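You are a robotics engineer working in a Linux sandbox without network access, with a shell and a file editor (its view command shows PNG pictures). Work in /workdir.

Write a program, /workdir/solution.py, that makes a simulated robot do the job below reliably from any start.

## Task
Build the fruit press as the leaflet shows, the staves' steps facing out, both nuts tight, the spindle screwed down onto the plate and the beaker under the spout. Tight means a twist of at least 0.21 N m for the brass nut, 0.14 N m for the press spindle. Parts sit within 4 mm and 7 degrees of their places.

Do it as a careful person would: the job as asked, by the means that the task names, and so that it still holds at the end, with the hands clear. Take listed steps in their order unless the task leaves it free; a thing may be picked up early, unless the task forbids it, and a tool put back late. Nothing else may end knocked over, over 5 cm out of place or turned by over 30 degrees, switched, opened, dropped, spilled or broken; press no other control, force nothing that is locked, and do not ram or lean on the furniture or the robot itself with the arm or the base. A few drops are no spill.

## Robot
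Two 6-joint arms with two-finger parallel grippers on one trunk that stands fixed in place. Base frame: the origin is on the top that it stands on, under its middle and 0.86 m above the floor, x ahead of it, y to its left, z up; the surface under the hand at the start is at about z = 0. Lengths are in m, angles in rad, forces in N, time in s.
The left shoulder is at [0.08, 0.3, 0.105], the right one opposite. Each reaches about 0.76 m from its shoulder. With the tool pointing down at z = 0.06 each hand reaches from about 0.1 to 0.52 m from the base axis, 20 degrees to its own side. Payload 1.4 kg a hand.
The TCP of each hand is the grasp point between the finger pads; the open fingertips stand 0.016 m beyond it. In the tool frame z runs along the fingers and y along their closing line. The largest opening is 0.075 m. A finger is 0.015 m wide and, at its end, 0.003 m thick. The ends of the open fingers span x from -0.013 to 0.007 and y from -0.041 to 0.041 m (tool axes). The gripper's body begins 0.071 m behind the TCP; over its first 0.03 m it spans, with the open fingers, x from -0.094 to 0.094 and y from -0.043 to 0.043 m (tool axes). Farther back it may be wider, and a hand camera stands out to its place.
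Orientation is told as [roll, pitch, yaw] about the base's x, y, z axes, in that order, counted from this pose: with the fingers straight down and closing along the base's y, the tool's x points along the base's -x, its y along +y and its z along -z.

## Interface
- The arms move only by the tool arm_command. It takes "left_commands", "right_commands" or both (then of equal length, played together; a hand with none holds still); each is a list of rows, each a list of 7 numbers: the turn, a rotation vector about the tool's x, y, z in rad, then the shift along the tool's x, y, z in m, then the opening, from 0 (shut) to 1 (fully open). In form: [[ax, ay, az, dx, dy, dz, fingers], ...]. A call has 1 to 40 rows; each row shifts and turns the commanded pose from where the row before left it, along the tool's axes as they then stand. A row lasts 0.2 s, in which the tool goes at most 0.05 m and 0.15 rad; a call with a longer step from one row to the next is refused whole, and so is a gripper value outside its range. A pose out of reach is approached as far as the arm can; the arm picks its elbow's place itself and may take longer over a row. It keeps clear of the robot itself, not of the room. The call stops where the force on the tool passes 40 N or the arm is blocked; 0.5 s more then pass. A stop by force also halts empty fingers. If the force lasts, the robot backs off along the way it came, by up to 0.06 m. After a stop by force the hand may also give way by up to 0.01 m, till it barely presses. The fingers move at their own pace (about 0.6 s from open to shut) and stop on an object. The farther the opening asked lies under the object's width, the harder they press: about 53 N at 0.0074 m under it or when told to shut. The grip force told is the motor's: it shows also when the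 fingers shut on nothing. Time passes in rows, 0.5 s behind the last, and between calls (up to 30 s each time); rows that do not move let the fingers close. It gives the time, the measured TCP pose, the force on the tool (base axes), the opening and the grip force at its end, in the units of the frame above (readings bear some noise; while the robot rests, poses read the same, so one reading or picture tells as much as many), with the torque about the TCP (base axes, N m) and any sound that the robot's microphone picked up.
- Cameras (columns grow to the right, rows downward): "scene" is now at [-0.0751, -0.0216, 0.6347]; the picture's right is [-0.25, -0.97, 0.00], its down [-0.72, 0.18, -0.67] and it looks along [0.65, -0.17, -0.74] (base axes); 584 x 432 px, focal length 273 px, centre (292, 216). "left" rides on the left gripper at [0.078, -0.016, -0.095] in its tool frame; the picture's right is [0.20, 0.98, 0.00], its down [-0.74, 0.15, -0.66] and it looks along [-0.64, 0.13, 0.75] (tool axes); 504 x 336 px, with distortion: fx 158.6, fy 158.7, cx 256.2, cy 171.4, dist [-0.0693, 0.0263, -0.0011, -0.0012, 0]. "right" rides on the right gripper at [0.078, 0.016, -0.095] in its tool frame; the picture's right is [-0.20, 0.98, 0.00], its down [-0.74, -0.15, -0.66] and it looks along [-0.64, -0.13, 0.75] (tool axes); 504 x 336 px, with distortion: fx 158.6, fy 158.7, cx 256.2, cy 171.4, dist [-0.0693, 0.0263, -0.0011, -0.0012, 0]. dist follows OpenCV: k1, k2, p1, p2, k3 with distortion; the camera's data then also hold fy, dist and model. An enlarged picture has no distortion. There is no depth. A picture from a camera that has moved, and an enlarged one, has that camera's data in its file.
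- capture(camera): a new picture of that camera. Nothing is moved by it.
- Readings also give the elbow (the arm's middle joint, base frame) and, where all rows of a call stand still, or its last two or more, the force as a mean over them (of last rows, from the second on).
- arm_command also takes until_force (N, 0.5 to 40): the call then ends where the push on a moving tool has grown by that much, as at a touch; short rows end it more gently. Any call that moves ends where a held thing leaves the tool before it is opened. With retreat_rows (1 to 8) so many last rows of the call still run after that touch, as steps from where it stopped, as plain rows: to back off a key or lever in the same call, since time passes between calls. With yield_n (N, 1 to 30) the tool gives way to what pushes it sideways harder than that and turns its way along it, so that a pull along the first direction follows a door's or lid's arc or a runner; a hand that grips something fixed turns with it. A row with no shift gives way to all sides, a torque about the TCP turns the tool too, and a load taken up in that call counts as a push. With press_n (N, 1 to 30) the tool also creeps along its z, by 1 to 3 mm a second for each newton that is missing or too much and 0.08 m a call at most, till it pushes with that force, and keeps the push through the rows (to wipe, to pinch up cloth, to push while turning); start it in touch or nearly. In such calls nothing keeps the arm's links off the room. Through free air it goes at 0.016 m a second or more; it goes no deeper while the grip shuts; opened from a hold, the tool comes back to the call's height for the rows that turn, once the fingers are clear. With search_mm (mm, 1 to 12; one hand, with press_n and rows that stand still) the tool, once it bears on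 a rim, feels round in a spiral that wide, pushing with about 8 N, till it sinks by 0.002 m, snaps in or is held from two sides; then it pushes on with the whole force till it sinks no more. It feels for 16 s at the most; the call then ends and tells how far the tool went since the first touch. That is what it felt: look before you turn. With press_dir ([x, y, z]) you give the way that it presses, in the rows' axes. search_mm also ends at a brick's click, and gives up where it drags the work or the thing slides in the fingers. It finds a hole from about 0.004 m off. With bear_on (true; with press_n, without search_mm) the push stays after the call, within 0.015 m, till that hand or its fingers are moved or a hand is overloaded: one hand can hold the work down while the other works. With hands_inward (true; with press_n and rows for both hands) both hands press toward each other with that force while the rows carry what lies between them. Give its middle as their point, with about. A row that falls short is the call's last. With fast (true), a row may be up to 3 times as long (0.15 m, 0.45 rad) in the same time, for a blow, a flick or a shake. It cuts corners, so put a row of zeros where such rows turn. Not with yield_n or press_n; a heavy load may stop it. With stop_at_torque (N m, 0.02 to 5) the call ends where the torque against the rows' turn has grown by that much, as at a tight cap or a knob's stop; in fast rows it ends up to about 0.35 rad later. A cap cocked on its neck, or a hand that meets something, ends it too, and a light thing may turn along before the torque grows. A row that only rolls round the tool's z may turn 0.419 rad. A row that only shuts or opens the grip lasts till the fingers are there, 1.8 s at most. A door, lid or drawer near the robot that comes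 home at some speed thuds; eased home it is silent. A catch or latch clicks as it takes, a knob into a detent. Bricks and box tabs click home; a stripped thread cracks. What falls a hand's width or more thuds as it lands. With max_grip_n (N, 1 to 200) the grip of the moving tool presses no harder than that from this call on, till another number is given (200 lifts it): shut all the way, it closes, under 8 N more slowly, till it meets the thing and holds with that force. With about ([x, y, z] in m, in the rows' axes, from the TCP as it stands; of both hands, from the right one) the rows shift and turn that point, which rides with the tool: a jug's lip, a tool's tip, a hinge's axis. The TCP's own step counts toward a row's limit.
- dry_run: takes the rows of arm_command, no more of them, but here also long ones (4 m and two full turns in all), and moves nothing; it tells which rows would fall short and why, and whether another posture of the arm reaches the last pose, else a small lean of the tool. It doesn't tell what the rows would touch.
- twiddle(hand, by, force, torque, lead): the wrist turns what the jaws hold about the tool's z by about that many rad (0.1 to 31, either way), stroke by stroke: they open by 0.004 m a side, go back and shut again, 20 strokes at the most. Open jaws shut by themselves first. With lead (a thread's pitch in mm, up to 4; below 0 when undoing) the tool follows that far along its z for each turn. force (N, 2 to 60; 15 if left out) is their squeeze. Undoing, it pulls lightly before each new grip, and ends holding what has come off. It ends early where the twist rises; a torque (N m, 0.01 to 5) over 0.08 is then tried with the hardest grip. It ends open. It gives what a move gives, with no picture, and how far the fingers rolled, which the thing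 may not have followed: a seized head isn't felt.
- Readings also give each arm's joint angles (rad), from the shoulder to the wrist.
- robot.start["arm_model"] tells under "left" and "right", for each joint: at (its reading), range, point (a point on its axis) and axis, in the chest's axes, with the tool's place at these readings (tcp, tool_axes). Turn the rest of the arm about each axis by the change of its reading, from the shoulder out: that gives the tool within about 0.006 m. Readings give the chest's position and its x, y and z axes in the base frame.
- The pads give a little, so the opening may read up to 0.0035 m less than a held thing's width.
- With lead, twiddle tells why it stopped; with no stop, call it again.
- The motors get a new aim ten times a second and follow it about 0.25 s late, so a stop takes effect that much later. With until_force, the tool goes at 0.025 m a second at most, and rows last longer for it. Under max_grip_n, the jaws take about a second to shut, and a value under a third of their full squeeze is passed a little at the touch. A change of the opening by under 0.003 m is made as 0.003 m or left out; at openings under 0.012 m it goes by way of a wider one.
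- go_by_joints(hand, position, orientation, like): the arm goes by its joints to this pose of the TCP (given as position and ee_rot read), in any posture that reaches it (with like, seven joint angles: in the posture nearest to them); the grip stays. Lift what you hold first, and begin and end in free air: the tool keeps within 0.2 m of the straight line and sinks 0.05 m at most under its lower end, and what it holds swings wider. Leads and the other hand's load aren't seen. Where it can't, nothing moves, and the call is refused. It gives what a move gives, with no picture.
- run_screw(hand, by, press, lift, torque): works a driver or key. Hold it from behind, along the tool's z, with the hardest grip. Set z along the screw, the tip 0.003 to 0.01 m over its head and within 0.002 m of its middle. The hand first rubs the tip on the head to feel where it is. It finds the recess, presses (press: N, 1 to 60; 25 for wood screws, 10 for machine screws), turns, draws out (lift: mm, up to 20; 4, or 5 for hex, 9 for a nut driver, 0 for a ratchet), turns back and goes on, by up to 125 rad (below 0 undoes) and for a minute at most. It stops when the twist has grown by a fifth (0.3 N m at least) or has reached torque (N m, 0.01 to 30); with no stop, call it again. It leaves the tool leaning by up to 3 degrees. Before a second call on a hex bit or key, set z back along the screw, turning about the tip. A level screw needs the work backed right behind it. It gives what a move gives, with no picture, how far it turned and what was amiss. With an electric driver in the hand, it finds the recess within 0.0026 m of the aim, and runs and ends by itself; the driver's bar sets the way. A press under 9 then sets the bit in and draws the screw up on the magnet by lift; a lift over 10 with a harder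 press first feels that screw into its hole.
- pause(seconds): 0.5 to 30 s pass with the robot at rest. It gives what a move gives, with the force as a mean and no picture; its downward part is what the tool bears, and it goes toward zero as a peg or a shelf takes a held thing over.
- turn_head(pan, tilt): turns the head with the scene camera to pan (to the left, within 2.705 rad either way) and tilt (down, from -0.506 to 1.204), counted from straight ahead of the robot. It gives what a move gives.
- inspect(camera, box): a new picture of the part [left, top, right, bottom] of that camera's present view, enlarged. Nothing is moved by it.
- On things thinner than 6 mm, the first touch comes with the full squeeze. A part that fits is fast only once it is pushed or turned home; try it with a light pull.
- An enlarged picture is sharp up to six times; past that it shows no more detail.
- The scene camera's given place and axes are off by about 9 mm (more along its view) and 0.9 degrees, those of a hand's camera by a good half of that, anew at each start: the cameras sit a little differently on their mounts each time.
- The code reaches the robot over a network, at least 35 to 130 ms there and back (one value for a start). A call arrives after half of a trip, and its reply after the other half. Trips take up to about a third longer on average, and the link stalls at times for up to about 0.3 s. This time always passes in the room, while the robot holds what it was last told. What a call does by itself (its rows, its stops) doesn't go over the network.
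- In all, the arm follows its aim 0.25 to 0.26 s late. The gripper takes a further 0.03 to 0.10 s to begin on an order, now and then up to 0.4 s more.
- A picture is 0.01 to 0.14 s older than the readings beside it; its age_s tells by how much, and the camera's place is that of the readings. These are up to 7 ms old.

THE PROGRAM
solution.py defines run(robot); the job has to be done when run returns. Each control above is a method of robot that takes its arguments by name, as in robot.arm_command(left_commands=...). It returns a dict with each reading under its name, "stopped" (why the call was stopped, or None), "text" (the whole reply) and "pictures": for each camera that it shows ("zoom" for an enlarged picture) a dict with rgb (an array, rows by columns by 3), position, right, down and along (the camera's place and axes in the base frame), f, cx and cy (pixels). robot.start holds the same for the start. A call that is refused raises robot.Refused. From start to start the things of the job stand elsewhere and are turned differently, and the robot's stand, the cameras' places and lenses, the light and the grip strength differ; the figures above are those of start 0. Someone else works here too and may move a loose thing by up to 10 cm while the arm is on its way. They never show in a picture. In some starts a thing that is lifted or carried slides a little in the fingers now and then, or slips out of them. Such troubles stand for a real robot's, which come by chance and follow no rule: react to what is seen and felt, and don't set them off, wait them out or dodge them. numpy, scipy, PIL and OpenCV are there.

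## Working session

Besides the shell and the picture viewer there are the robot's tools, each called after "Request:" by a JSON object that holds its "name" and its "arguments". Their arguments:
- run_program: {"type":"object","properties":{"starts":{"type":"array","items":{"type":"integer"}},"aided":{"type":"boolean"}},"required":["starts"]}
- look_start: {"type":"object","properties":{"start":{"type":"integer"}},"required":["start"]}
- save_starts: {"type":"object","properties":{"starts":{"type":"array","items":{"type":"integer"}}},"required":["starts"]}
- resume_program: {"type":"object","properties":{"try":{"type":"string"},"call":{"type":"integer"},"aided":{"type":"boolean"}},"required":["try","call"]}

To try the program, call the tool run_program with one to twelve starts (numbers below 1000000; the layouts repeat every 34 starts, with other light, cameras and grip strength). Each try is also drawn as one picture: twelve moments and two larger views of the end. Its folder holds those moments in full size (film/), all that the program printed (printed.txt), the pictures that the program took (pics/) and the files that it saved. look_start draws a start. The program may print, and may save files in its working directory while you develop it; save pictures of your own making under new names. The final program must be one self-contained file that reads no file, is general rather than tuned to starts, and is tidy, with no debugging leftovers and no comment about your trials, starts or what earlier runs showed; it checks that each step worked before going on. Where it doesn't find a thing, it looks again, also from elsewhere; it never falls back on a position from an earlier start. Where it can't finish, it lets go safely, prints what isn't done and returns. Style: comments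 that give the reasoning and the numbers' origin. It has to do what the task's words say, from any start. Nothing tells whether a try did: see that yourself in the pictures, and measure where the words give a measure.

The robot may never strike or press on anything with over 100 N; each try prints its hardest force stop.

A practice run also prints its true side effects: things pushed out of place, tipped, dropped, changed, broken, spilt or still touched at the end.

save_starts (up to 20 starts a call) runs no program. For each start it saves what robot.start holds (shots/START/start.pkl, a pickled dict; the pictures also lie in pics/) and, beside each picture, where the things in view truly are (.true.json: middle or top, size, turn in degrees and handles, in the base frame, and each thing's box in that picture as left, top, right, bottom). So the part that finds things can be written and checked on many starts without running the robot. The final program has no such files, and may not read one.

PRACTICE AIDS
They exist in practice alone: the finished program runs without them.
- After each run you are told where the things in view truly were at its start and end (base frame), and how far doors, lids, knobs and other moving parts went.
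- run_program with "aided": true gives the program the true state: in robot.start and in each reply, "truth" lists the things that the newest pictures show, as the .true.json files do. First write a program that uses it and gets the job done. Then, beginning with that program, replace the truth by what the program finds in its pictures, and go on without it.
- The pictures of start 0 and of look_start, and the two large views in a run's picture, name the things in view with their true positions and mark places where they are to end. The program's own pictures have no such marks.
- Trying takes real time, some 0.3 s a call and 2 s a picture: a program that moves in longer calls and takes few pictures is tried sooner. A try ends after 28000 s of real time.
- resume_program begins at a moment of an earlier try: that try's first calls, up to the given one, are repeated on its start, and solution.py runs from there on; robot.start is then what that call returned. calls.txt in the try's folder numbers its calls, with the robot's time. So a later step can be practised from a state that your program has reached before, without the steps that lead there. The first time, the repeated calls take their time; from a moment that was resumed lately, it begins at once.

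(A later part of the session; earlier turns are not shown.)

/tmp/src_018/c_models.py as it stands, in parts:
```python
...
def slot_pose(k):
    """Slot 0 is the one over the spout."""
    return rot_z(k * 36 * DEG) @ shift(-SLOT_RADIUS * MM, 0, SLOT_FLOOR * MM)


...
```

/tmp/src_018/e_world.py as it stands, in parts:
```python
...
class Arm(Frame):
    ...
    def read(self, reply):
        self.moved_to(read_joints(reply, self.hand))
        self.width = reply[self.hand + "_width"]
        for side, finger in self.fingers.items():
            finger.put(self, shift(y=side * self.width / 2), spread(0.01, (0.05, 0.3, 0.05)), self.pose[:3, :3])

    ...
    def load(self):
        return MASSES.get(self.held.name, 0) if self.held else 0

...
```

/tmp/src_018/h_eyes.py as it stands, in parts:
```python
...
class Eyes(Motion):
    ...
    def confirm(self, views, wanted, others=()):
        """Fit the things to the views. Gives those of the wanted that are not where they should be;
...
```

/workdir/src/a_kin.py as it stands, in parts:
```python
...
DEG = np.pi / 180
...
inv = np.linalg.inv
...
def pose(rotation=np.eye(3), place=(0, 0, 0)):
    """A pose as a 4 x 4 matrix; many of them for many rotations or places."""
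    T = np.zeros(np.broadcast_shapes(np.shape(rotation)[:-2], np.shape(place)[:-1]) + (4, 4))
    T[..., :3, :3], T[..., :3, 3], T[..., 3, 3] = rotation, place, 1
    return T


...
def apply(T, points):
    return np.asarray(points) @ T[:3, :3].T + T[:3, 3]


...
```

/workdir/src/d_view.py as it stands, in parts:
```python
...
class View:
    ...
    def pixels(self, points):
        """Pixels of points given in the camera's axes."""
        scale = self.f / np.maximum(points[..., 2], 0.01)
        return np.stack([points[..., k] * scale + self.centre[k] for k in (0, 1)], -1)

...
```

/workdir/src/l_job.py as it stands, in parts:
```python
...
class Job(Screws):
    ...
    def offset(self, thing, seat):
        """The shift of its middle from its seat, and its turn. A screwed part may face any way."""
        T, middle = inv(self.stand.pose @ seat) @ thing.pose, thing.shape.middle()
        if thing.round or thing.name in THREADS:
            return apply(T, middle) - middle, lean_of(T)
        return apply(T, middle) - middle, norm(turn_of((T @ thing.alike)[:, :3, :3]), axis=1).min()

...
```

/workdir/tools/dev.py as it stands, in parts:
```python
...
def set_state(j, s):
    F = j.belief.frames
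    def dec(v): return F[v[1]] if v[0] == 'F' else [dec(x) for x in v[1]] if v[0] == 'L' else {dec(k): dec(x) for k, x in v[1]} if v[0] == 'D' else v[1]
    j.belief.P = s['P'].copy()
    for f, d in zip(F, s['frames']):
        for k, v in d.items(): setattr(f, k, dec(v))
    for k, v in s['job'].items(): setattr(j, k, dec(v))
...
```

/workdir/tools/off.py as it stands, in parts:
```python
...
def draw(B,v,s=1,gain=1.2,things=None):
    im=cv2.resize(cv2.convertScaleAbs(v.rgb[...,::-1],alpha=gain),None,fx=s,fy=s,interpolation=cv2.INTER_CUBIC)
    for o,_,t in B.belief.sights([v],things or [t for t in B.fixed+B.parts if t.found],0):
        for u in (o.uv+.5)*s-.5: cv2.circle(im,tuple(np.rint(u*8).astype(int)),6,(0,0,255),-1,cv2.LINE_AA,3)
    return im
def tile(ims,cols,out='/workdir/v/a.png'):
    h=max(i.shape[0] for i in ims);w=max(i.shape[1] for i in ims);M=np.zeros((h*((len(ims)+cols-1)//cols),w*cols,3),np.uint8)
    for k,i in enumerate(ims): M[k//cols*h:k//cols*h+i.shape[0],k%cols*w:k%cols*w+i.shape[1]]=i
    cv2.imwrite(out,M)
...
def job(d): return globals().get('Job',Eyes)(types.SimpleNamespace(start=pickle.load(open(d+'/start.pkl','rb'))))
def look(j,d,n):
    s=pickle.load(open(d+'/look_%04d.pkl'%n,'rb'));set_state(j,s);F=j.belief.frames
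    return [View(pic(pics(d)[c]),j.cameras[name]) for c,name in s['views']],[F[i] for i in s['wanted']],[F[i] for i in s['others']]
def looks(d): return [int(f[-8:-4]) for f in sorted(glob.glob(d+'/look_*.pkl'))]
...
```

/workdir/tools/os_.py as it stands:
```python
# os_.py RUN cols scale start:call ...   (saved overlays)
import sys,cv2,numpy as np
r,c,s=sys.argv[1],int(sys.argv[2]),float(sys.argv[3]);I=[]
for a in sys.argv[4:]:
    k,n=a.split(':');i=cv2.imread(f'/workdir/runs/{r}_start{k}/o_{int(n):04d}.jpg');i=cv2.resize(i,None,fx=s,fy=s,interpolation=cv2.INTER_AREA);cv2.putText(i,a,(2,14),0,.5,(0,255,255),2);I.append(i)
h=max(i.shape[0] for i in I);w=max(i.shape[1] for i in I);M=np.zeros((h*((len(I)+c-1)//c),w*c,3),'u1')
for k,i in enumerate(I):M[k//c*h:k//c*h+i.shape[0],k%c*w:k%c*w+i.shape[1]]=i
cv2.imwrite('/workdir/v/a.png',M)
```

```bash
cd /workdir && tools/lg 020 30 540 572 230 | grep -v miss | tail -16; grep -E "held thing left" runs/020_start30/log.txt | head -1| cut -c1-500; sed -n '569,571p' runs/020_start30/calls.txt | cut -c1-200; cat > tools/t52.py <<'E'
exec(open('/workdir/tools/off.py').read())
d='/workdir/runs/020_start25';j=job(d)
for f in ('trouble_1569','state_1573'):
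  set_state(j,pickle.load(open(d+'/%s.pkl'%f,'rb')))
  for t,s in j.seats.items():
    if t.name!='stave': o=j.offset(t,s);print(t.name,o[0]*1e3,'%.1f'%(o[1]/DEG))
E
python tools/t52.py
```

```text
556 PLAN stave 7 left score 0.36 spot [ 380.5 -154.7 12. ] w 9 tilt 40 [ 3. 0. 73.]
557 anchor l [-0. -0. -0. 0. -0. 0.1] 
558 l travel<grasp 27 at [ 72.8 269.3 113.1] F [-3.7 0.7 -1.0] w 23.8 0.1 
560 look sl stave 0.74/244 | [-0.1 -0. -0.2 0.4 -1.1 0.4]
561 l slide 1 at [ 72.8 271.9 100.3] F [-0.5 0.0 0.9] w 23.8 0.0 
562 l slide 1 at [ 72.2 271.8 91.9] F [1.1 -0.2 0.1] w 23.8 0.1 
563 look l stave 0.75/115 | 0.85 0.78 [-0.1 -0.1 -0. 0.2 -0.6 -0.1]
564 l slide 1 at [ 72.1 272.3 84.3] F [2.9 0.0 1.8] w 23.8 0.1 
565 l shut<grasp 1 {'max_grip_n': 200} at [ 72. 272.4 84.2] F [1.3 -0.7 1.5] w 7.7 60.0 
566 l pick<<lambda> 4 at [ 67.7 271.4 37.6] F [-4.8 -0.5 -1.7] w 7.7 60.3 
568 look sl stave 0.75/193 | 0.75 0.85 [ 0.1 -0.6 -0.1 0.8 0.9 -0. ]
568 PLAN stave 7 left score 0.71 spot [ 423.5 -101.1 12. ] w 8 tilt 40 [ 3. -0.4 72. ]
569 anchor l [ 0. 0. 0. -0.2 0. 0.2] 
570 TROUBLE the left arm was stopped: stopped in row 14 (left hand): the held thing left the tool; the commanded pose is now the measured one
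570 l travel<set_down 37 at [ 26.7 201. 503.2] F [-0.5 1.3 -3.0] w 0.0 46.2 the left arm was stopped: stopped in row 14 (left hand): the held thing left the tool; the commanded pose is now the measured one 
571 l recover<persist 2 at [-34.6 207.8 540.8] F [-0.1 1.2 0.0] w 15.0 0.0 
570 591/845/76 TROUBLE the left arm was stopped: stopped in row 14 (left hand): the held thing left the tool; the commanded pose is now the measured one
569 587.5 s go_by_joints
570 591.0 s arm_command
571 592.2 s arm_command
hoop [-0.1 -1.2  0.4] 0.8
sieve [ 1.1 -0.8  0. ] 0.1
plate [-1.2  0.6 -0.4] 0.7
beam [ 0.8 -0.5 -0. ] 0.3
nut [ 0.  -0.2  0.1] 1.4
nut [ 5.6  1.5 -0.8] 2.9
spindle [ 0.4 -0.3 -2.1] 0.8
beaker [ 0.9 -1.   0.4] 0.7
hoop [-0.  -1.2  0.4] 0.8
sieve [ 1.2 -0.8  0. ] 0.1
plate [-1.2  0.6 -0.5] 0.6
beam [ 0.8 -0.5 -0. ] 0.3
nut [ 0.  -0.2  0.1] 1.4
nut [ 5.6  1.5 -0.8] 2.9
spindle [ 0.4 -0.3 -2. ] 0.8
beaker [ 0.9 -1.   0.4] 0.7
```

```bash
cd /workdir && cat src/k_screws.py; rm -f v/a.png; python tools/os_.py 020 1 1 25:1569
```

```text
# ---------------------------------------------------------------- screwing

# A thread's pitch, and the height over its seat at which a part first meets it.
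Thread = collections.namedtuple("Thread", "pitch length")
THREADS = {"nut": Thread(NUT_PITCH * MM, (STUD_TOP - POST_TOP - BEAM_HEIGHT) * MM),
           "spindle": Thread(SPINDLE_PITCH * MM, (POST_TOP + BUSH_HEIGHT - PLATE_TOP) * MM)}
# In N m. The task asks for 0.21 and 0.14; friction in the joints can add 0.3 to what the motors tell.
TWIST = 0.55
FIRST_STROKE = 80 * DEG
# So light a grip slips when the part comes home in mid stroke, before the stand is dragged round.
RUNNING_GRIP = 10


class Screws(Hands):
    def arc(self, arm, tool, start, end, pace=0.135):
        """Aims that take the tool from one angle of a stroke toward another, easing in and out."""
        share = np.cumsum([0.3, 0.65] + [1] * int(abs(end - start) / pace) + [0.6, 0.2])
        return self.guided(arm, [tool(start + (end - start) * s) for s in share / share[-1]])

    def start_thread(self, arm, goal):
        """Set the held part on its thread and turn it until it holds against a pull of some 4 N."""
        thing, tip = arm.held, np.eye(4)
        mouth = shift(z=THREADS[thing.name].length) @ goal

        def tool(height, angle=0.0):
            return self.stand.pose @ shift(z=height) @ mouth @ rot_z(-angle) @ inv(thing.value)

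        def progress():
            arm.strain(2)
            self.watch_joint(arm, tip, 0.4)
            T = inv(self.stand.pose @ mouth) @ thing.pose
            return T[2, 3], -yaw_of(T)

        def push(by):
            self.send(arm, between(arm.aim, shift(z=-by) @ arm.aim, 3 * MM))

        self.watch_joint(arm, tip, 1)
        for attempt in range(5):
            self.line_up(arm, tool, tip, 0.5 * MM, attempt)
            for _ in range(2):
                push(7 * MM)
                rest, _ = progress()
            with contextlib.suppress(Stopped):
                self.send(arm, self.arc(arm, lambda a: tool(rest - 7 * MM, a), 0, FIRST_STROKE, 0.07), stop_at_torque=0.3)
            self.unsettle(self.stand, 0.2)
            before, _ = progress()
            push(arm.lead()[5] - 14 * MM)
            after, angle = progress()
            if after < min(before + 3 * MM, 0):
                push(14 * MM)
                return
            self.send(arm, self.arc(arm, lambda a: tool(0.012, a), angle, 0))
        raise Trouble("the %s does not catch its thread" % thing.name)

    def longest_stroke(self, thing, axis):
        """The arm and the grip that turn the part farthest in one go, all the way down, and how far.
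        Steep grips are preferred, since the hand's camera sees over the beam from them."""
        way, step = self.stand.pose @ np.array([shift(z=(thing.value - axis)[2, 3] + 0.012) @ axis, axis]), 5 * DEG
        table = [g._replace(liking=1) for g in high(thing, GRIPS[thing.name])
                 if abs(g.tool[1, 2]) < 0.01 and g.tool[0, 2] > 0.3 and g.tool[2, 2] < -0.1]
        steepness, best = np.array([1 - g.tool[2, 2] for g in table]), (0,)
        for arm in self.arms.values():
            ease = self.ease(arm, thing, way @ rot_z(np.arange(72 // len(thing.alike)) * step)[:, None], table, SPARE)
            runs = [np.zeros(len(table))]
            for row in np.tile(ease.swapaxes(0, 1).reshape(72, -1), (2, 1)):
                runs.append((runs[-1] + 1) * (row > 0.3))
            spans = (np.array(runs[1:]) - 1) * step
            k, g = np.unravel_index((spans * steepness).argmax(), spans.shape)
            if spans[k, g] * steepness[g] > best[0]:
                best = spans[k, g] * steepness[g], arm, table[g]._replace(tool=rot_z(k * step) @ table[g].tool), spans[k, g]
        if not best[0]:
            raise Trouble("no hand can turn the %s" % thing.name)
        return best[1:]

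    def tighten(self, arm, thing, span):
        """Turn on in small steps, by span at most; True once the twist is reached."""
        reached = 0
        while span > 0 and reached < 2:
            lever = (arm.pose - thing.pose)[:3, 3]
            twist = (self.reply[arm.hand + "_wrist_torque"] + np.cross(lever, self.reply[arm.hand + "_force"]))[2]
            reached = (reached + 1) * (twist > TWIST)
            step = np.interp(twist, (0.2, TWIST), (0.03, 0.01)) * (not reached)
            self.slide(arm, thing.pose @ rot_z(-step) @ inv(thing.pose) @ arm.pose, PINCH)
            span -= max(step, 0.008)
        return reached == 2

    def screw_down(self, thing, seat):
        """Turn a started part stroke by stroke until it is home and tight."""
        pitch, snug = THREADS[thing.name].pitch, False
        arm, grip, span = self.longest_stroke(thing, seat)
        wide, lead = grip.width + SPARE + 4 * MM, pitch / (2 * np.pi)

        def height():
            return (thing.value - seat)[2, 3]

        def tool(angle):
            return self.stand.pose @ seat @ shift(z=max(height() - lead * angle, 0)) @ rot_z(-angle) @ grip.tool

        def look():
            self.unsettle(self.stand, 0.15)
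            thing.loosen(spread((0.2, 0.2, 20), (0.1, 0.1, pitch / MM / 3)))
            self.watch([self.stand, thing], cloud(thing.corners().mean(0) - 0.04 * UP, 0.07), ["scene", arm.hand])

        upright = seat @ shift(z=height()) @ rot_z(yaw_of(thing.value))
        thing.put(self.stand, upright, spread((0.4, 0.4, 5), (0.4, 0.4, 0.7)))
        self.park(self.other(arm))
        self.rise(arm)
        arm.opening = wide
        self.travel(arm, arm.posture_for(shift(z=0.012) @ tool(0)))
        strokes = int(1.2 * (max(height(), 0) + 2 * MM) / (lead * span)) + 2
        for stroke in range(strokes + 4):
            if stroke % 3 == 0 or snug:
                look()
            self.settle(arm, tool(0), PINCH, 2 * MM)
            tight = False
            if snug or stroke >= strokes:
                self.shut(arm, thing, grip.width)
                tight, snug = self.tighten(arm, thing, min(span, 1.2)), False
            else:
                self.shut(arm, thing, grip.width, RUNNING_GRIP)
                try:
                    self.send(arm, self.arc(arm, tool, 0, span), stop_at_torque=0.15)
                except Stopped as stop:
                    snug = "torque" in str(stop)
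            angle = wrapped(yaw_of(grip.tool @ inv(arm.pose) @ self.stand.pose @ seat) - 1) + 1
            thing.value = shift(z=-np.clip(height() + MM, 0, lead * angle)) @ thing.value @ rot_z(-angle)
            self.send(arm, [wide] + ([] if tight else self.arc(arm, lambda a: shift(z=lead * a) @ tool(a), angle, 0)))
            if tight:
                arm.strain(3)
                self.rise(arm)
                look()
                if height() > 2.5 * MM:
                    raise Trouble("the %s binds before it is home" % thing.name)
                return
        raise Trouble("the %s does not come tight" % thing.name)
```

View /workdir/v/a.png

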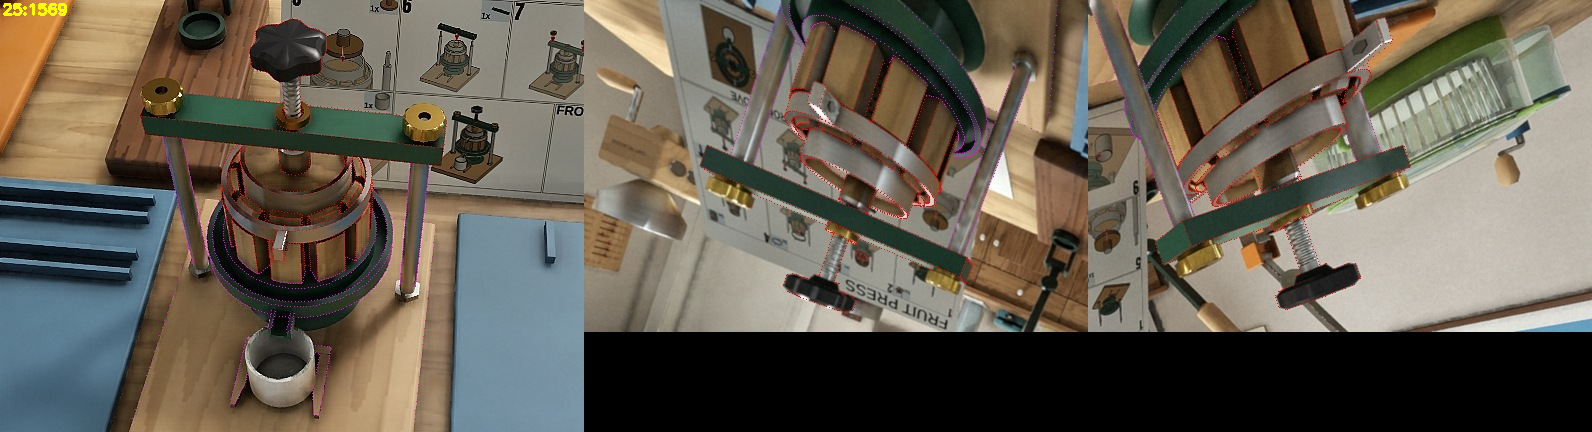

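```bash
cd /workdir && awk '$1>=1256 && $1<=1573' runs/020_start25/log.txt | grep -E " look " | cut -c1-200 | cut -d' ' -f1,3- | head -40; cat > tools/t52.py <<'E'
exec(open('/workdir/tools/off.py').read())
d='/workdir/runs/020_start25';j=job(d);ims=[]
for n in looks(d):
  if n>1340:
    V,w,o=look(j,d,n)
    t=[t for t in j.seats if t.name=='nut'][1];print(n,j.offset(t,j.seats[t])[0]*1e3,end='; ')
    if 1370<n<1382 or n==1569: ims+=[draw(j,v,1.3,things=[t,j.beam]) for v in V[:2]]
tile(ims,2)
E
rm -f v/a.png; python tools/t52.py
```

```text
1256 look slr  stand 0.68/120 nut 0.60/272 | 0.43 0.84 0.70 0.72 [-0.   0.  -0.  -0.  -0.  -0.2] [ 1.1  1.1 -0.  -0.2  0.4  0.2]
1261 look sl  stand 0.69/272 nut 0.59/62 | 0.19 0.55 0.76 0.65 0.39 0.67 [ 0.1 -0.  -0.1  0.2  0.8  0.4] [-0.5  0.9 -0.1 -0.1  0.7  0.5]
1273 look sl  stand 0.71/288 nut 0.56/30 | 0.26 0.61 0.73 0.58 0.50 0.66 0.69 0.69 [0.  0.  0.1 0.9 1.1 0.3] [ 0.   0.7  0.1  4.8 -0.9  0.7]
1286 look sl  stand 0.69/272 nut 0.61/28 | 0.22 0.57 0.74 0.58 0.43 0.66 0.69 0.74 [ 0.1 -0.1  0.1  1.   1.3  0.2] [0.2 0.6 0.1 1.4 1.8 0.2]
1297 look sl  stand 0.70/274 nut 0.55/27 | 0.20 0.60 0.73 0.59 0.44 0.66 0.68 0.68 [ 0.1 -0.1  0.1  1.2  1.2  0.2] [-0.5  0.2  0.2  1.   1.4  0.3]
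1311 look sl  stand 0.70/288 nut 0.57/27 | 0.20 0.55 0.70 0.63 0.42 0.64 0.72 0.74 [ 0.1 -0.1  0.1  0.9  1.1  0.2] [ 0.1 -0.1  0.1  0.7  1.   0.3]
1332 look sl  stand 0.71/291 nut 0.55/27 | 0.19 0.58 0.68 0.63 0.41 0.67 0.73 0.76 [ 0.1 -0.1  0.1  1.   1.1  0. ] [0.7 0.3 0.1 1.  1.3 0.2]
1352 look sl  stand 0.70/287 nut 0.60/29 | 0.24 0.62 0.70 0.58 0.49 0.72 0.67 0.64 [ 0.  -0.   0.   0.5  0.6  0.2] [ 1.4  0.2 -0.1  0.8  1.   0.4]
1377 look sl  stand 0.72/185 nut 0.42/35 | 0.33 0.39 0.64 0.66 0.43 0.65 [ 0.1  0.   0.  -0.   0.6  0. ] [-1.1 -0.2  0.1 -0.4  0.2 -0.8]
1384 look sr  spindle 0.52/238 |  [ 0.3  0.1  0.1 -0.   0.2 -0.8]
1387 look r  spindle 0.50/116 | 0.81 0.94 [-1.6 -0.  -1.1  1.7 -0.2 -2.4]
1394 look sr  spindle 0.50/218 | 0.80 0.86 [ 0.6 -0.2  0.2 -0.4 -0.2  0.2]
1399 look slr  stand 0.74/57 spindle 0.49/305 | 0.83 0.69 0.41 0.70 [ 0.  -0.1  0.2  0.1  0.9  0. ] [ 0.6 -0.   0.6  0.  -1.7 -1. ]
1404 look slr  stand 0.76/107 spindle 0.50/301 | 0.80 0.71 0.43 0.71 [ 0.  -0.   0.  -0.   0.3  0.4] [ 0.2 -0.   0.4  0.   0.4 -0. ]
1416 look slr  stand 0.81/145 spindle 0.53/276 | 0.75 0.73 0.38 0.74 [-0.1 -0.  -0.1 -0.  -0.1 -0.1] [-0.1 -0.   0.1  0.1  0.1 -0. ]
1420 look slr  stand 0.79/168 spindle 0.53/269 | 0.70 0.71 0.42 0.75 [-0.  -0.1 -0.   0.1  0.3  0.3] [ 0.7  0.3 -0.2 -0.5  1.1  0.1]
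1424 look slr  stand 0.75/170 spindle 0.51/197 | 0.70 0.72 0.39 0.78 [-0.3 -0.1  0.1  0.7 -1.2 -0.1] [-0.2  1.7 -0.1 -2.3 -0.2  0.1]
1428 look slr  stand 0.76/169 spindle 0.52/201 | 0.70 0.71 0.39 0.77 [-0.  -0.   0.1  0.2  0.3  0.4] [ 0.2 -0.9 -0.   1.7  0.4 -0. ]
1434 look slr  stand 0.74/99 spindle 0.52/247 | 0.77 0.73 0.38 0.80 [-0.1 -0.  -0.   0.3 -1.2  0.1] [-0.2  0.3 -1.  -0.1 -0.5  0.6]
1439 look sr  stand 0.75/356 spindle 0.60/179 | 0.66 0.71 0.45 0.72 [ 0.  -0.1  0.   0.   0.5 -0. ] [ 0.1  0.3  0.6 -0.3  0.1  0.3]
1453 look sr  stand 0.77/379 spindle 0.60/163 | 0.64 0.72 0.45 0.72 [-0.  -0.1  0.   0.1  0.3  0.1] [-0.   0.1  1.2 -0.2  0.4  0. ]
1465 look sr  stand 0.76/381 spindle 0.63/156 | 0.63 0.73 0.37 0.71 [ 0.  -0.2  0.1  0.5  0.4  0.2] [-0.  -0.1  0.1 -0.1  0.4  0.1]
1476 look sr  stand 0.76/411 spindle 0.65/146 | 0.60 0.72 0.38 0.71 [ 0.  -0.1  0.1  0.   0.7  0.4] [ 0.  -0.1 -0.1 -0.4  0.6  0.4]
1487 look sr  stand 0.74/451 spindle 0.63/149 | 0.60 0.72 0.36 0.68 [-0.  -0.2 -0.   0.9  0.   0.2] [-0.  -0.1 -0.3  0.4  0.1  0. ]
1500 look sr  stand 0.75/465 spindle 0.63/130 | 0.23 0.61 0.48 0.45 0.67 0.55 0.72 0.34 0.72 [-0.  -0.   0.   0.1 -0.1  0.1] [-0.1  0.   0.1 -0.1  0.  -0.9]
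1516 look sr  stand 0.75/467 spindle 0.56/137 | 0.25 0.70 0.57 0.45 0.50 0.63 0.64 0.54 0.72 0.41 0.74 [-0.  -0.   0.2 -0.5  0.7 -0.1] [-0.  -0.1 -0.4 -0.7  0.9  0.1]
1523 look sl  beaker 0.56/282 | 0.77 0.50 [-0.3  0.1 -0.1 -0.7 -1.   0.3]
1526 look l  beaker 0.34/146 | 0.88 0.85 0.48 [ 0.1 -0.   0.1  0.6  0.4 -0. ]
1533 look sl  beaker 0.44/198 | 0.78 0.51 0.85 [ 0.5 -0.9 -0.   0.8 -0.5  0.9]
1536 look l  stand 0.63/124 beaker 0.51/91 | 0.85 0.77 [-0.1 -0.1  0.   0.4 -0.4  0.8] [-1.1 -0.5  0.   0.  -0.4  0.6]
1539 look l  stand 0.62/108 beaker 0.51/89 | 0.82 0.84 [-0.1 -0.1  0.1  0.9  0.   0.5] [-0.   0.1 -0.  -0.1  0.  -0. ]
1550 look sl  stand 0.76/449 beaker 0.54/243 |  [-0.1 -0.  -0.1  0.1 -0.6  0.2] [-0.1 -0.6 -0.1  0.3 -0.3 -1.4]
1557 look slr  stand 0.70/1322 | 0.58 0.59 0.66 0.71 0.52 0.64 0.66 0.72 0.63 0.42 0.75 0.61 0.26 0.41 [ 0.   0.1 -0.3  1.  -1.1 -0.6]
1560 look slr  stand 0.70/1323 | 0.62 0.62 0.69 0.73 0.61 0.65 0.69 0.72 0.64 0.44 0.76 0.62 0.41 0.48 [ 0.   0.   0.   0.   0.1 -0. ]
1563 look slr  stand 0.70/1319 | 0.63 0.62 0.70 0.73 0.63 0.64 0.67 0.72 0.63 0.48 0.76 0.62 0.45 0.48 [ 0.  0.  0.  0.  0. -0.]
1566 look slr  stand 0.70/1320 | 0.61 0.62 0.67 0.72 0.62 0.64 0.67 0.72 0.64 0.49 0.76 0.62 0.41 0.44 [ 0.  0.  0.  0.  0. -0.]
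1569 look slr  stand 0.70/1319 | 0.64 0.61 0.68 0.72 0.62 0.66 0.67 0.72 0.65 0.50 0.76 0.62 0.41 0.48 [ 0.  0.  0.  0.  0. -0.]
1572 look slr  stand 0.70/1317 | 0.62 0.61 0.68 0.71 0.63 0.65 0.68 0.71 0.65 0.50 0.76 0.61 0.41 0.43 [ 0.  0.  0.  0.  0. -0.]
1352 [ 5.7  1.2 -0. ]; 1377 [6.  1.6 0.1]; 1384 [ 5.6  1.5 -0.9]; 1387 [ 5.6  1.5 -0.9]; 1394 [ 5.6  1.5 -0.9]; 1399 [ 5.6  1.5 -0.9]; 1404 [ 5.6  1.5 -0.9]; 1416 [ 5.6  1.4 -0.9]; 1420 [ 5.6  1.5 -0.9]; 1424 [ 5.6  1.5 -0.9]; 1428 [ 5.6  1.5 -0.9]; 1434 [ 5.6  1.5 -0.9]; 1439 [ 5.6  1.5 -0.9]; 1453 [ 5.6  1.5 -0.9]; 1465 [ 5.6  1.5 -0.9]; 1476 [ 5.6  1.5 -0.9]; 1487 [ 5.6  1.5 -0.9]; 1500 [ 5.6  1.5 -0.9]; 1516 [ 5.6  1.5 -0.9]; 1523 [ 5.6  1.5 -0.9]; 1526 [ 5.6  1.5 -0.9]; 1533 [ 5.6  1.5 -0.9]; 1536 [ 5.6  1.5 -0.9]; 1539 [ 5.6  1.5 -0.9]; 1550 [ 5.6  1.5 -0.9]; 1557 [ 5.6  1.5 -0.8]; 1560 [ 5.6  1.5 -0.8]; 1563 [ 5.6  1.5 -0.8]; 1566 [ 5.6  1.5 -0.8]; 1569 [ 5.6  1.5 -0.8]; 1572 [ 5.6  1.5 -0.8]; 
```

View /workdir/v/a.png

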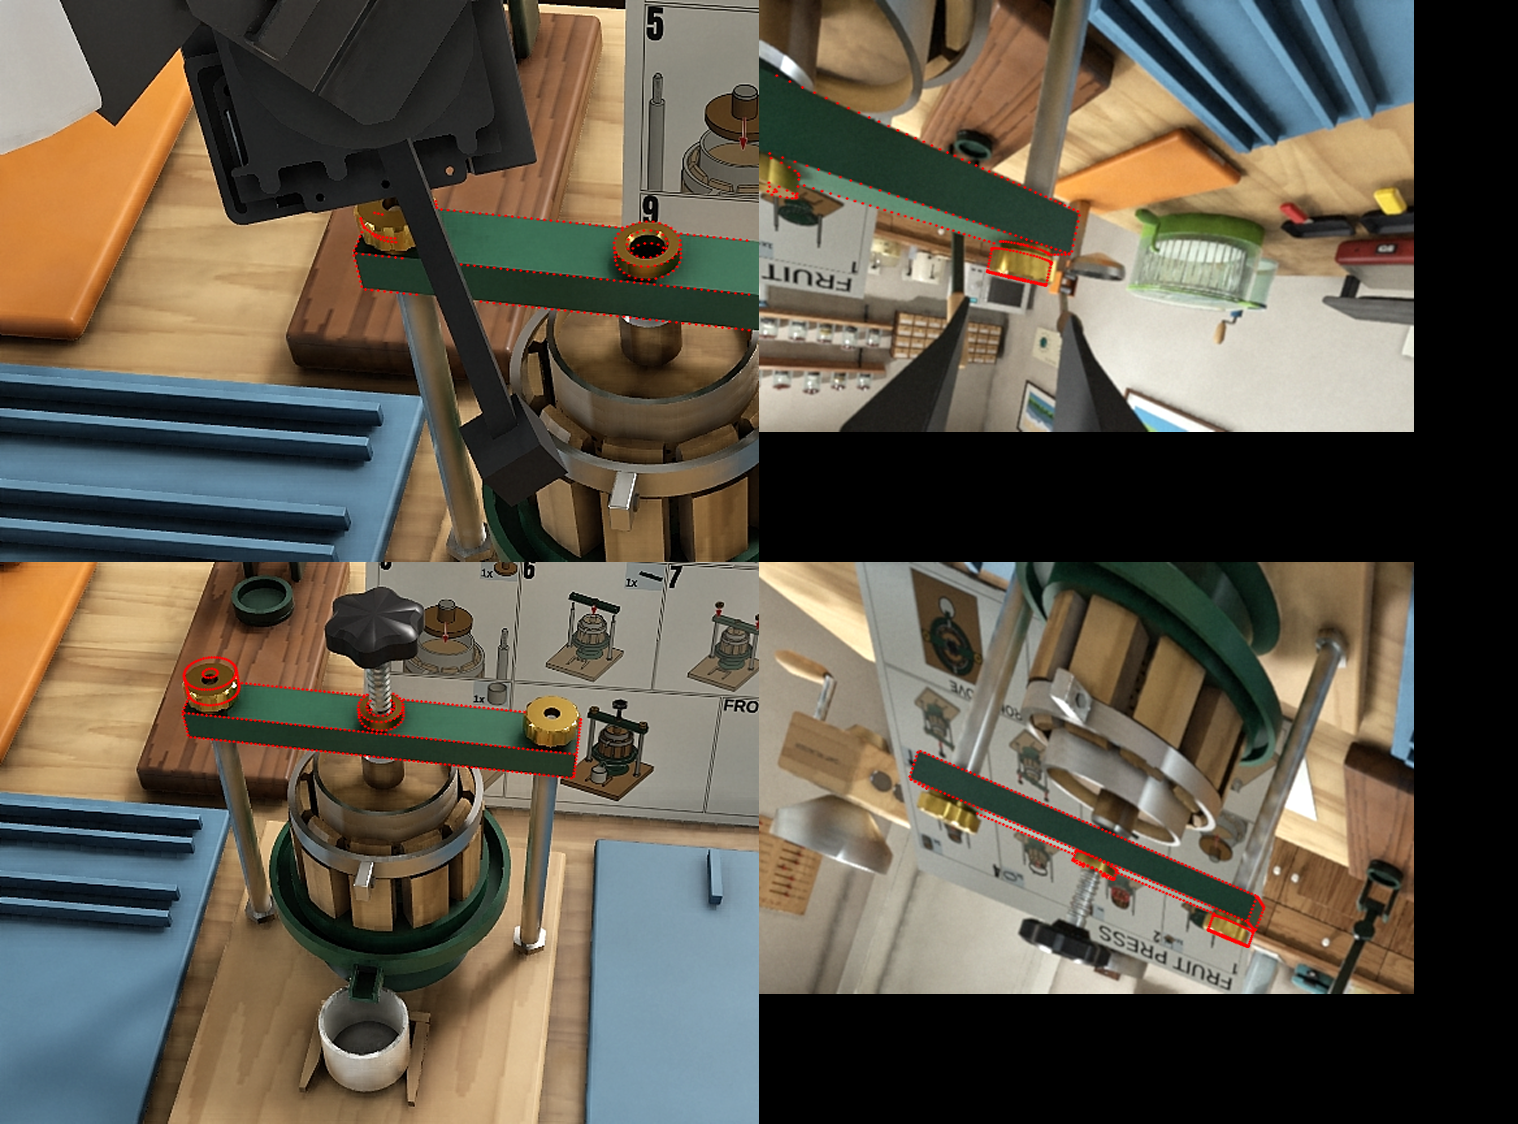

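```bash
cd /workdir && awk '$1>=440 && $1<=900' runs/020_start29/log.txt | grep -E "PLAN|JOINT|SINK|SEAT|TROUBLE" | cut -d' ' -f1,3- | tr -s ' ' | cut -c1-100 | awk 'NR<=48 || /PLAN|SEAT|TROU/'
```

```text
450 PLAN stave 3 left score 0.78 home w 8 tilt 20 [ 3.3 -0.8 72.3]
455 JOINT 1 stave [-0.2 0.7 -0.4 -1.7 -0.5 35.6] pinch [ 3.2 -0.2 72.3]
460 JOINT 0.2 stave [-0.4 0.2 -0.3 1.2 -0.7 22.9] pinch [ 3.2 -0.3 72.2]
463 SINK [-8.2 2. 0. ] behind -1.4
464 SINK [-12.7 4. 0. ] behind 3.1
466 JOINT 0.6 stave [-0.1 -0.1 -0.7 -0.2 -0.1 0.2] pinch [ 3.3 -0.1 72.4]
471 SEAT stave [-0.3 0.4 -0.6 -0.1 -0.5 -0.1]
473 PLAN stave 6 left score 0.91 home w 9 tilt 35 [ 3. 0. 73.]
485 PLAN stave 6 left score 0.98 home w 8 tilt 35 [ 3.1 0.3 72.1]
489 JOINT 1 stave [-0.2 1.5 0. 1. -4.3 32.5] pinch [ 2.9 1.4 71.9]
493 JOINT 0.2 stave [ 0.1 0.6 -0.3 -0.3 -1.2 21.9] pinch [ 2.9 1.6 71.8]
503 SINK [-8. 2. 0.] behind 6.3
505 SINK [-8. 4. 6.] behind 7.3
507 JOINT 0.6 stave [-0.2 0.1 0.2 1.7 0.9 16. ] pinch [ 3. 1.4 72.1]
511 JOINT 0.2 stave [-0.3 0.3 0.3 1.6 0.6 25.3] pinch [ 3.1 1.4 72.1]
520 SINK [-8.5 2. 0. ] behind 5.3
522 SINK [-8. 4. 6.] behind 7.6
524 JOINT 0.6 stave [-0. -0.7 -0.7 1.3 1.2 15.3] pinch [ 3.2 0.2 72.6]
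528 JOINT 0.2 stave [ 0.2 0.4 -0.4 1.9 -0.6 23.8] pinch [ 3.2 0.2 72.6]
538 SINK [-8.9 2. 0. ] behind 4.8
540 SINK [-8. 4. 6.] behind 7.6
542 JOINT 0.6 stave [ 0.1 -1.6 -0.6 1. 1.1 15.1] pinch [ 3.2 0.1 72.6]
546 JOINT 0.2 stave [ 0.7 0.3 0. -3.6 -0.6 22.4] pinch [ 3.1 0.4 72.5]
556 SINK [-8. 2. 0.] behind 4.8
558 SINK [-8. 4. 6.] behind 7.7
560 JOINT 0.6 stave [-0. -1.2 -0.7 0.1 2.1 15.4] pinch [ 3.1 0.2 72.5]
564 JOINT 0.2 stave [ 0.2 0. 0.2 -0.6 -2.3 23.8] pinch [ 3. 0.5 72.5]
568 SINK [-9. 2. 0.] behind 4.4
570 SINK [-8. 4. 6.] behind 7.6
572 JOINT 0.6 stave [-0.3 -1.2 -0. 1. 0.1 15.1] pinch [ 3.1 0.3 72.5]
576 JOINT 0.2 stave [ 0.1 0.5 0.5 1.7 0.8 22.7] pinch [ 3.1 0.5 72.4]
581 SINK [-8. 2. 0.] behind 5.0
583 SINK [-8. 4. 6.] behind 7.6
585 JOINT 0.6 stave [-0.2 -0.8 -0.6 1.1 1.8 15.3] pinch [ 3.1 0.3 72.5]
589 JOINT 0.2 stave [ 0. 0. -0. -2.8 1.7 23.8] pinch [ 3.1 0.3 72.5]
599 SINK [-8.7 2. 0. ] behind 5.8
601 SINK [-8. 4. 6.] behind 6.9
603 JOINT 0.6 stave [-0.6 -1.3 -0.4 -0.9 2.1 15.8] pinch [ 3.1 0.2 72.5]
607 JOINT 0.2 stave [-0.3 -0.1 0.7 1.9 -1.9 22.7] pinch [ 3.1 0.4 72.5]
612 SINK [-7.4 2. 0. ] behind 4.7
614 SINK [-8. 4. 6.] behind 7.5
616 JOINT 0.6 stave [ 0.1 -1.5 -0.5 1.3 -0. 15.2] pinch [ 3.2 0.1 72.5]
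620 JOINT 0.2 stave [-0. 0.5 0. -1. 1.4 22.6] pinch [ 3.1 0.2 72.5]
625 SINK [-9.3 2. 0. ] behind 4.5
627 SINK [-8. 4. 6.] behind 7.7
629 JOINT 0.6 stave [ 0.2 -0.6 -1. -0.5 3. 15.4] pinch [ 3.1 0.1 72.5]
633 JOINT 0.2 stave [ 0.3 0.4 0. -1.3 -1.5 22.6] pinch [ 3.1 0.4 72.5]
639 SINK [-8.7 2. 0. ] behind 5.4
656 TROUBLE the stave does not go in
657 PLAN stave 6 left score 0.91 spot [330.6 359.1 12. ] w 8 tilt 39 [ 3.1 0.3 72.5]
672 PLAN stave 6 left score 0.91 home w 9 tilt 25 [ 3. 0. 73.]
685 PLAN stave 6 left score 0.91 home w 8 tilt 25 [ 3. 0.1 73.4]
848 TROUBLE the stave does not go in
849 PLAN stave 6 left score 0.88 spot [334.8 385.7 12. ] w 8 tilt 29 [ 2.9 1.2 72.7]
864 PLAN stave 6 left score 0.89 home w 9 tilt 45 [ 3. 0. 73.]
877 PLAN stave 6 left score 0.99 home w 8 tilt 45 [ 2.8 0. 71.6]
```

```bash
cd /workdir && rm -f v/a.png; python tools/os_.py 020 1 1 29:507 29:524 29:629; tools/lg 020 29 489 523 150 | grep -v -E "look|JOINT" | cut -c1-120 | head -60;  awk '$1>=877 && $1<=930' runs/020_start29/log.txt | grep -E "JOINT|SINK|SEAT|TROUBLE" | cut -d' ' -f1,3- | tr -s ' ' | cut -c1-100 | head -24
```

```text
490 l slide 1 at [-15.7 46.7 102.5] F [1.4 -0.3 0.4] w 7.8 58.2 
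491 l slide 1 at [-16.5 48.7 96.8] F [0.9 -1.6 1.0] w 7.8 57.8 
494 l slide 1 at [-15.5 50.1 95. ] F [1.7 -0.5 1.3] w 7.8 57.8 
495 l slide 1 at [-14.9 50.7 94.1] F [0.4 -0.2 0.8] w 7.8 57.8 
496 l slide 1 at [-16. 50.1 93.4] F [0.5 0.2 0.3] w 7.8 57.6 
497 l slide 1 at [-16.4 48.6 93.5] F [0.4 -0.8 -0.3] w 7.8 58.7 
498 l slide 1 at [-16.3 48.9 93.4] F [-1.6 0.2 -1.3] w 7.8 58.1 
499 l slide 1 at [-16.3 48.9 93.4] F [-0.2 -0.6 -0.2] w 7.8 57.7 
500 l slide 1 at [-16.5 48.7 93.2] F [-1.3 0.0 -1.6] w 7.8 57.8 
501 l slide 1 at [-16.2 48.6 93.3] F [-0.7 -0.3 -1.5] w 7.8 57.6 
502 l sink 4 at [-14. 47.8 91.6] F [0.2 0.5 0.6] w 7.8 58.0 
503 l sink 1 at [-14.9 48.2 91.4] F [-1.7 0.7 -0.8] w 7.8 58.1 
503 SINK [-8. 2. 0.] behind 6.3
504 l sink 15 at [-13.5 47.5 90.7] F [-0.1 -0.3 4.1] w 7.8 57.6 
505 l sink 1 at [-13.6 47.4 90.9] F [-1.2 1.3 -1.0] w 7.8 58.3 
505 SINK [-8. 4. 6.] behind 7.3
508 l slide 1 at [-14.4 47.5 100.1] F [-1.1 -0.3 -0.6] w 7.8 58.3 
509 l slide 1 at [-14.4 47.6 100.2] F [0.4 -1.1 1.5] w 7.8 58.5 
512 l slide 1 at [-17.9 48.9 93. ] F [0.4 -0.6 0.8] w 7.8 58.0 
513 l slide 1 at [-17.3 49. 92.8] F [1.0 -0.5 -0.4] w 7.8 58.2 
514 l slide 1 at [-16.8 48.9 92.9] F [0.3 -0.3 -0.2] w 7.8 57.9 
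515 l slide 1 at [-14.2 48.3 94.2] F [1.2 -1.0 0.0] w 7.8 58.1 
516 l slide 1 at [-15.5 49. 93.9] F [1.6 -0.3 0.8] w 7.8 58.1 
517 l slide 1 at [-15.5 49. 93.8] F [1.0 0.8 0.4] w 7.8 58.2 
518 l slide 1 at [-15.6 48.6 93.8] F [0.1 0.0 0.5] w 7.8 58.2 
519 l sink 5 at [-15.3 48.5 90.6] F [0.0 -1.1 2.6] w 7.8 57.5 
520 l sink 1 at [-15.3 48.4 90.6] F [0.4 0.8 0.9] w 7.8 58.3 
520 SINK [-8.5 2. 0. ] behind 5.3
521 l sink 15 at [-13.8 48.9 90.2] F [-0.9 -0.1 4.5] w 7.8 58.2 
522 l sink 1 at [-13.8 49. 90.3] F [-1.6 0.2 0.8] w 7.8 58.1 
522 SINK [-8. 4. 6.] behind 7.6
881 JOINT 1 stave [-0.6 0.3 0.8 0.2 -2.7 33.2] pinch [ 2.7 1.6 71.5]
885 JOINT 0.2 stave [-0.3 0.4 0.6 0.8 -0.3 18.7] pinch [ 2.7 1.9 71.5]
891 SINK [-9.3 2. 0. ] behind 5.6
893 SINK [-8. 4. 6.] behind 7.6
895 JOINT 0.6 stave [-0.3 -1.2 -0. 1.5 1.8 16. ] pinch [ 2.9 1.7 71.6]
899 JOINT 0.2 stave [ 0. 0.5 -0.1 -2. -2.4 21.9] pinch [ 2.8 2. 71.6]
909 SINK [-8.8 2. 0. ] behind 5.7
911 SINK [-8. 4. 6.] behind 7.6
913 JOINT 0.6 stave [-0. -1.3 -0. 1.2 0.9 16. ] pinch [ 2.9 2. 71.6]
917 JOINT 0.2 stave [ 0.6 0.5 0.2 -1.1 -1.4 23.3] pinch [ 2.8 2.1 71.6]
921 SINK [-7.5 2. 0. ] behind 5.6
923 SINK [-8. 4. 6.] behind 7.4
925 JOINT 0.6 stave [ 0.3 -0.8 -0.1 1.6 0.7 16. ] pinch [ 2.9 2.2 71.6]
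929 JOINT 0.2 stave [-0.1 0.7 0. -2.4 -1. 23. ] pinch [ 2.9 2.2 71.7]
```

View /workdir/v/a.png

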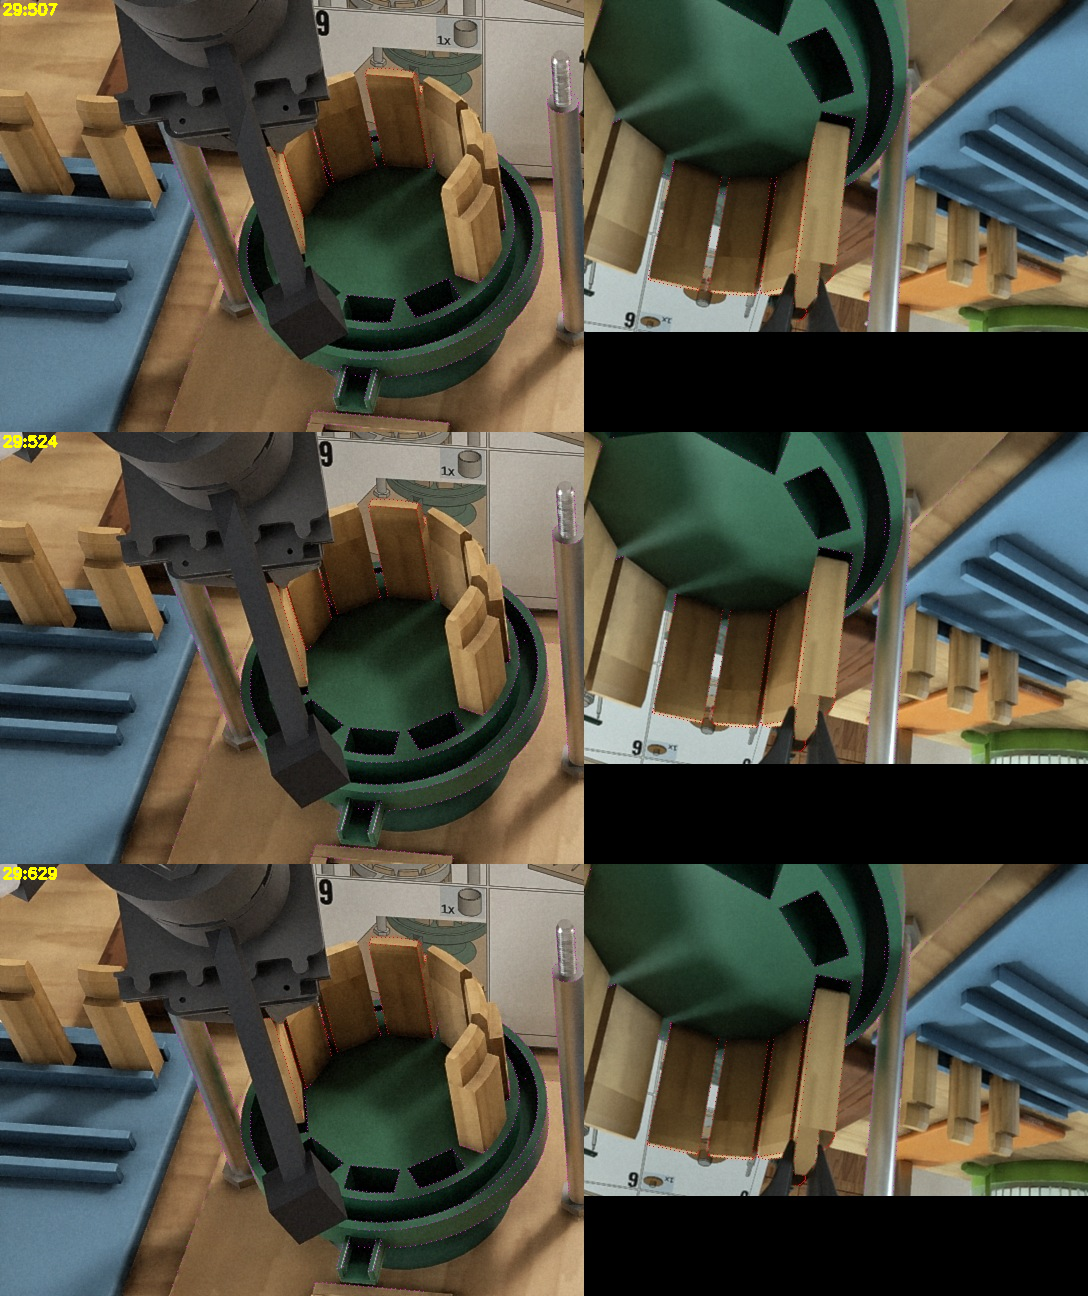

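```bash
cd /workdir && rm -f v/a.png; cat > tools/t53.py <<'E'
exec(open('/workdir/tools/off.py').read())
d='/workdir/runs/020_start29';j=job(d);ims=[]
L=looks(d)
for n in (524,572,629,895):
    V,w,o=look(j,d,n);j.confirm(V,w,o);t=w[1]
    print(n,(inv(j.stand.pose@slot_pose(2))@t.pose)[:3,3]*1e3)
    for v in V[:2]:
        im=draw(j,v,5,1.5,things=w);u=(v.pixels(apply(inv(v.camera.pose),t.pose[:3,3]))*5).astype(int);im=np.pad(im,((200,200),(200,200),(0,0)));ims.append(im[u[1]:u[1]+400,u[0]:u[0]+400])
tile(ims,4)
E
python tools/t53.py;  awk '$1>=930 && $1<=1040' runs/020_start29/log.txt | grep -E "JOINT|SEAT|TROUBLE| look " | cut -d' ' -f1,3- | tr -s ' ' | cut -c1-70 | tail -32 | head -22
```

```text
524 [91.9 28.3 15.3]
572 [91.5 29.3 15.1]
629 [94.4 27.9 15.4]
895 [92.2 27.7 16. ]
940 look sl stand 0.76/909 stave 0.58/118 | 0.83 0.81 0.80 [ 0.1 0.1 0
940 JOINT 0.6 stave [-0.2 -1.3 -0.2 0.1 1.7 16. ] pinch [ 2.8 2.5 71.6
944 look sl stand 0.75/910 stave 0.65/122 | 0.78 0.82 0.84 [-0. 0. -0.
944 JOINT 0.2 stave [ 0.3 -0. -0. -1.3 -2.9 23.2] pinch [ 2.8 2.5 71.6
953 look sl stand 0.75/925 stave 0.58/118 | 0.84 0.80 0.71 [-0. 0.1 -0
953 JOINT 0.6 stave [-0.2 -1.3 0.3 1.6 0.8 16. ] pinch [ 2.9 2.6 71.6]
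957 look sl stand 0.74/887 stave 0.63/126 | 0.82 0.81 0.55 [ 0.1 -0. -
957 JOINT 0.2 stave [ 0. 0.8 0.2 1. -0.2 22.9] pinch [ 2.9 2.2 71.7]
968 look sl stand 0.75/926 stave 0.59/118 | 0.82 0.83 0.82 [-0. 0. 0.3
968 JOINT 0.6 stave [ 0.3 -1.1 -0.5 1.4 1.1 16. ] pinch [ 3. 2.1 71.7]
972 look sl stand 0.75/867 stave 0.62/121 | 0.85 0.82 0.74 [ 0.1 0.1 -
972 JOINT 0.2 stave [-0.2 -0.7 0. -1.7 2.6 27.3] pinch [ 2.9 2.2 71.6]
984 look sl stand 0.76/888 stave 0.60/122 | 0.85 0.82 0.92 [-0.1 0. 0.
984 JOINT 0.6 stave [-0. -0.1 -0.7 -2.3 1.7 16.3] pinch [ 2.8 2.3 71.7
988 look sl stand 0.73/894 stave 0.72/123 | 0.82 0.80 0.73 [ 0.1 -0. -
988 JOINT 0.2 stave [-0.3 0. 0. 2.3 -2.7 25.4] pinch [ 2.9 1.9 71.7]
995 look sl stand 0.75/974 stave 0.54/104 | 0.82 0.44 0.82 [ 0.1 0. 0.
995 JOINT 0.6 stave [ 0.2 0.2 0.1 0.9 -3.4 0.6] pinch [ 2.9 2.5 71.6]
1003 look slr stand 0.74/846 stave 0.59/218 | 0.77 0.79 0.57 [-0. 0. 0
1003 SEAT stave [-0. -0.3 -1.5 0.2 0.3 0.4]
1009 look sl stave 0.69/201 | 0.41 0.81 0.76 0.69 [ 0.2 -0. 0.1 -0.1 0
1012 look l stave 0.61/87 | 0.84 0.87 0.67 0.51 [ 0.2 -0.1 -0.4 1.2 -1
```

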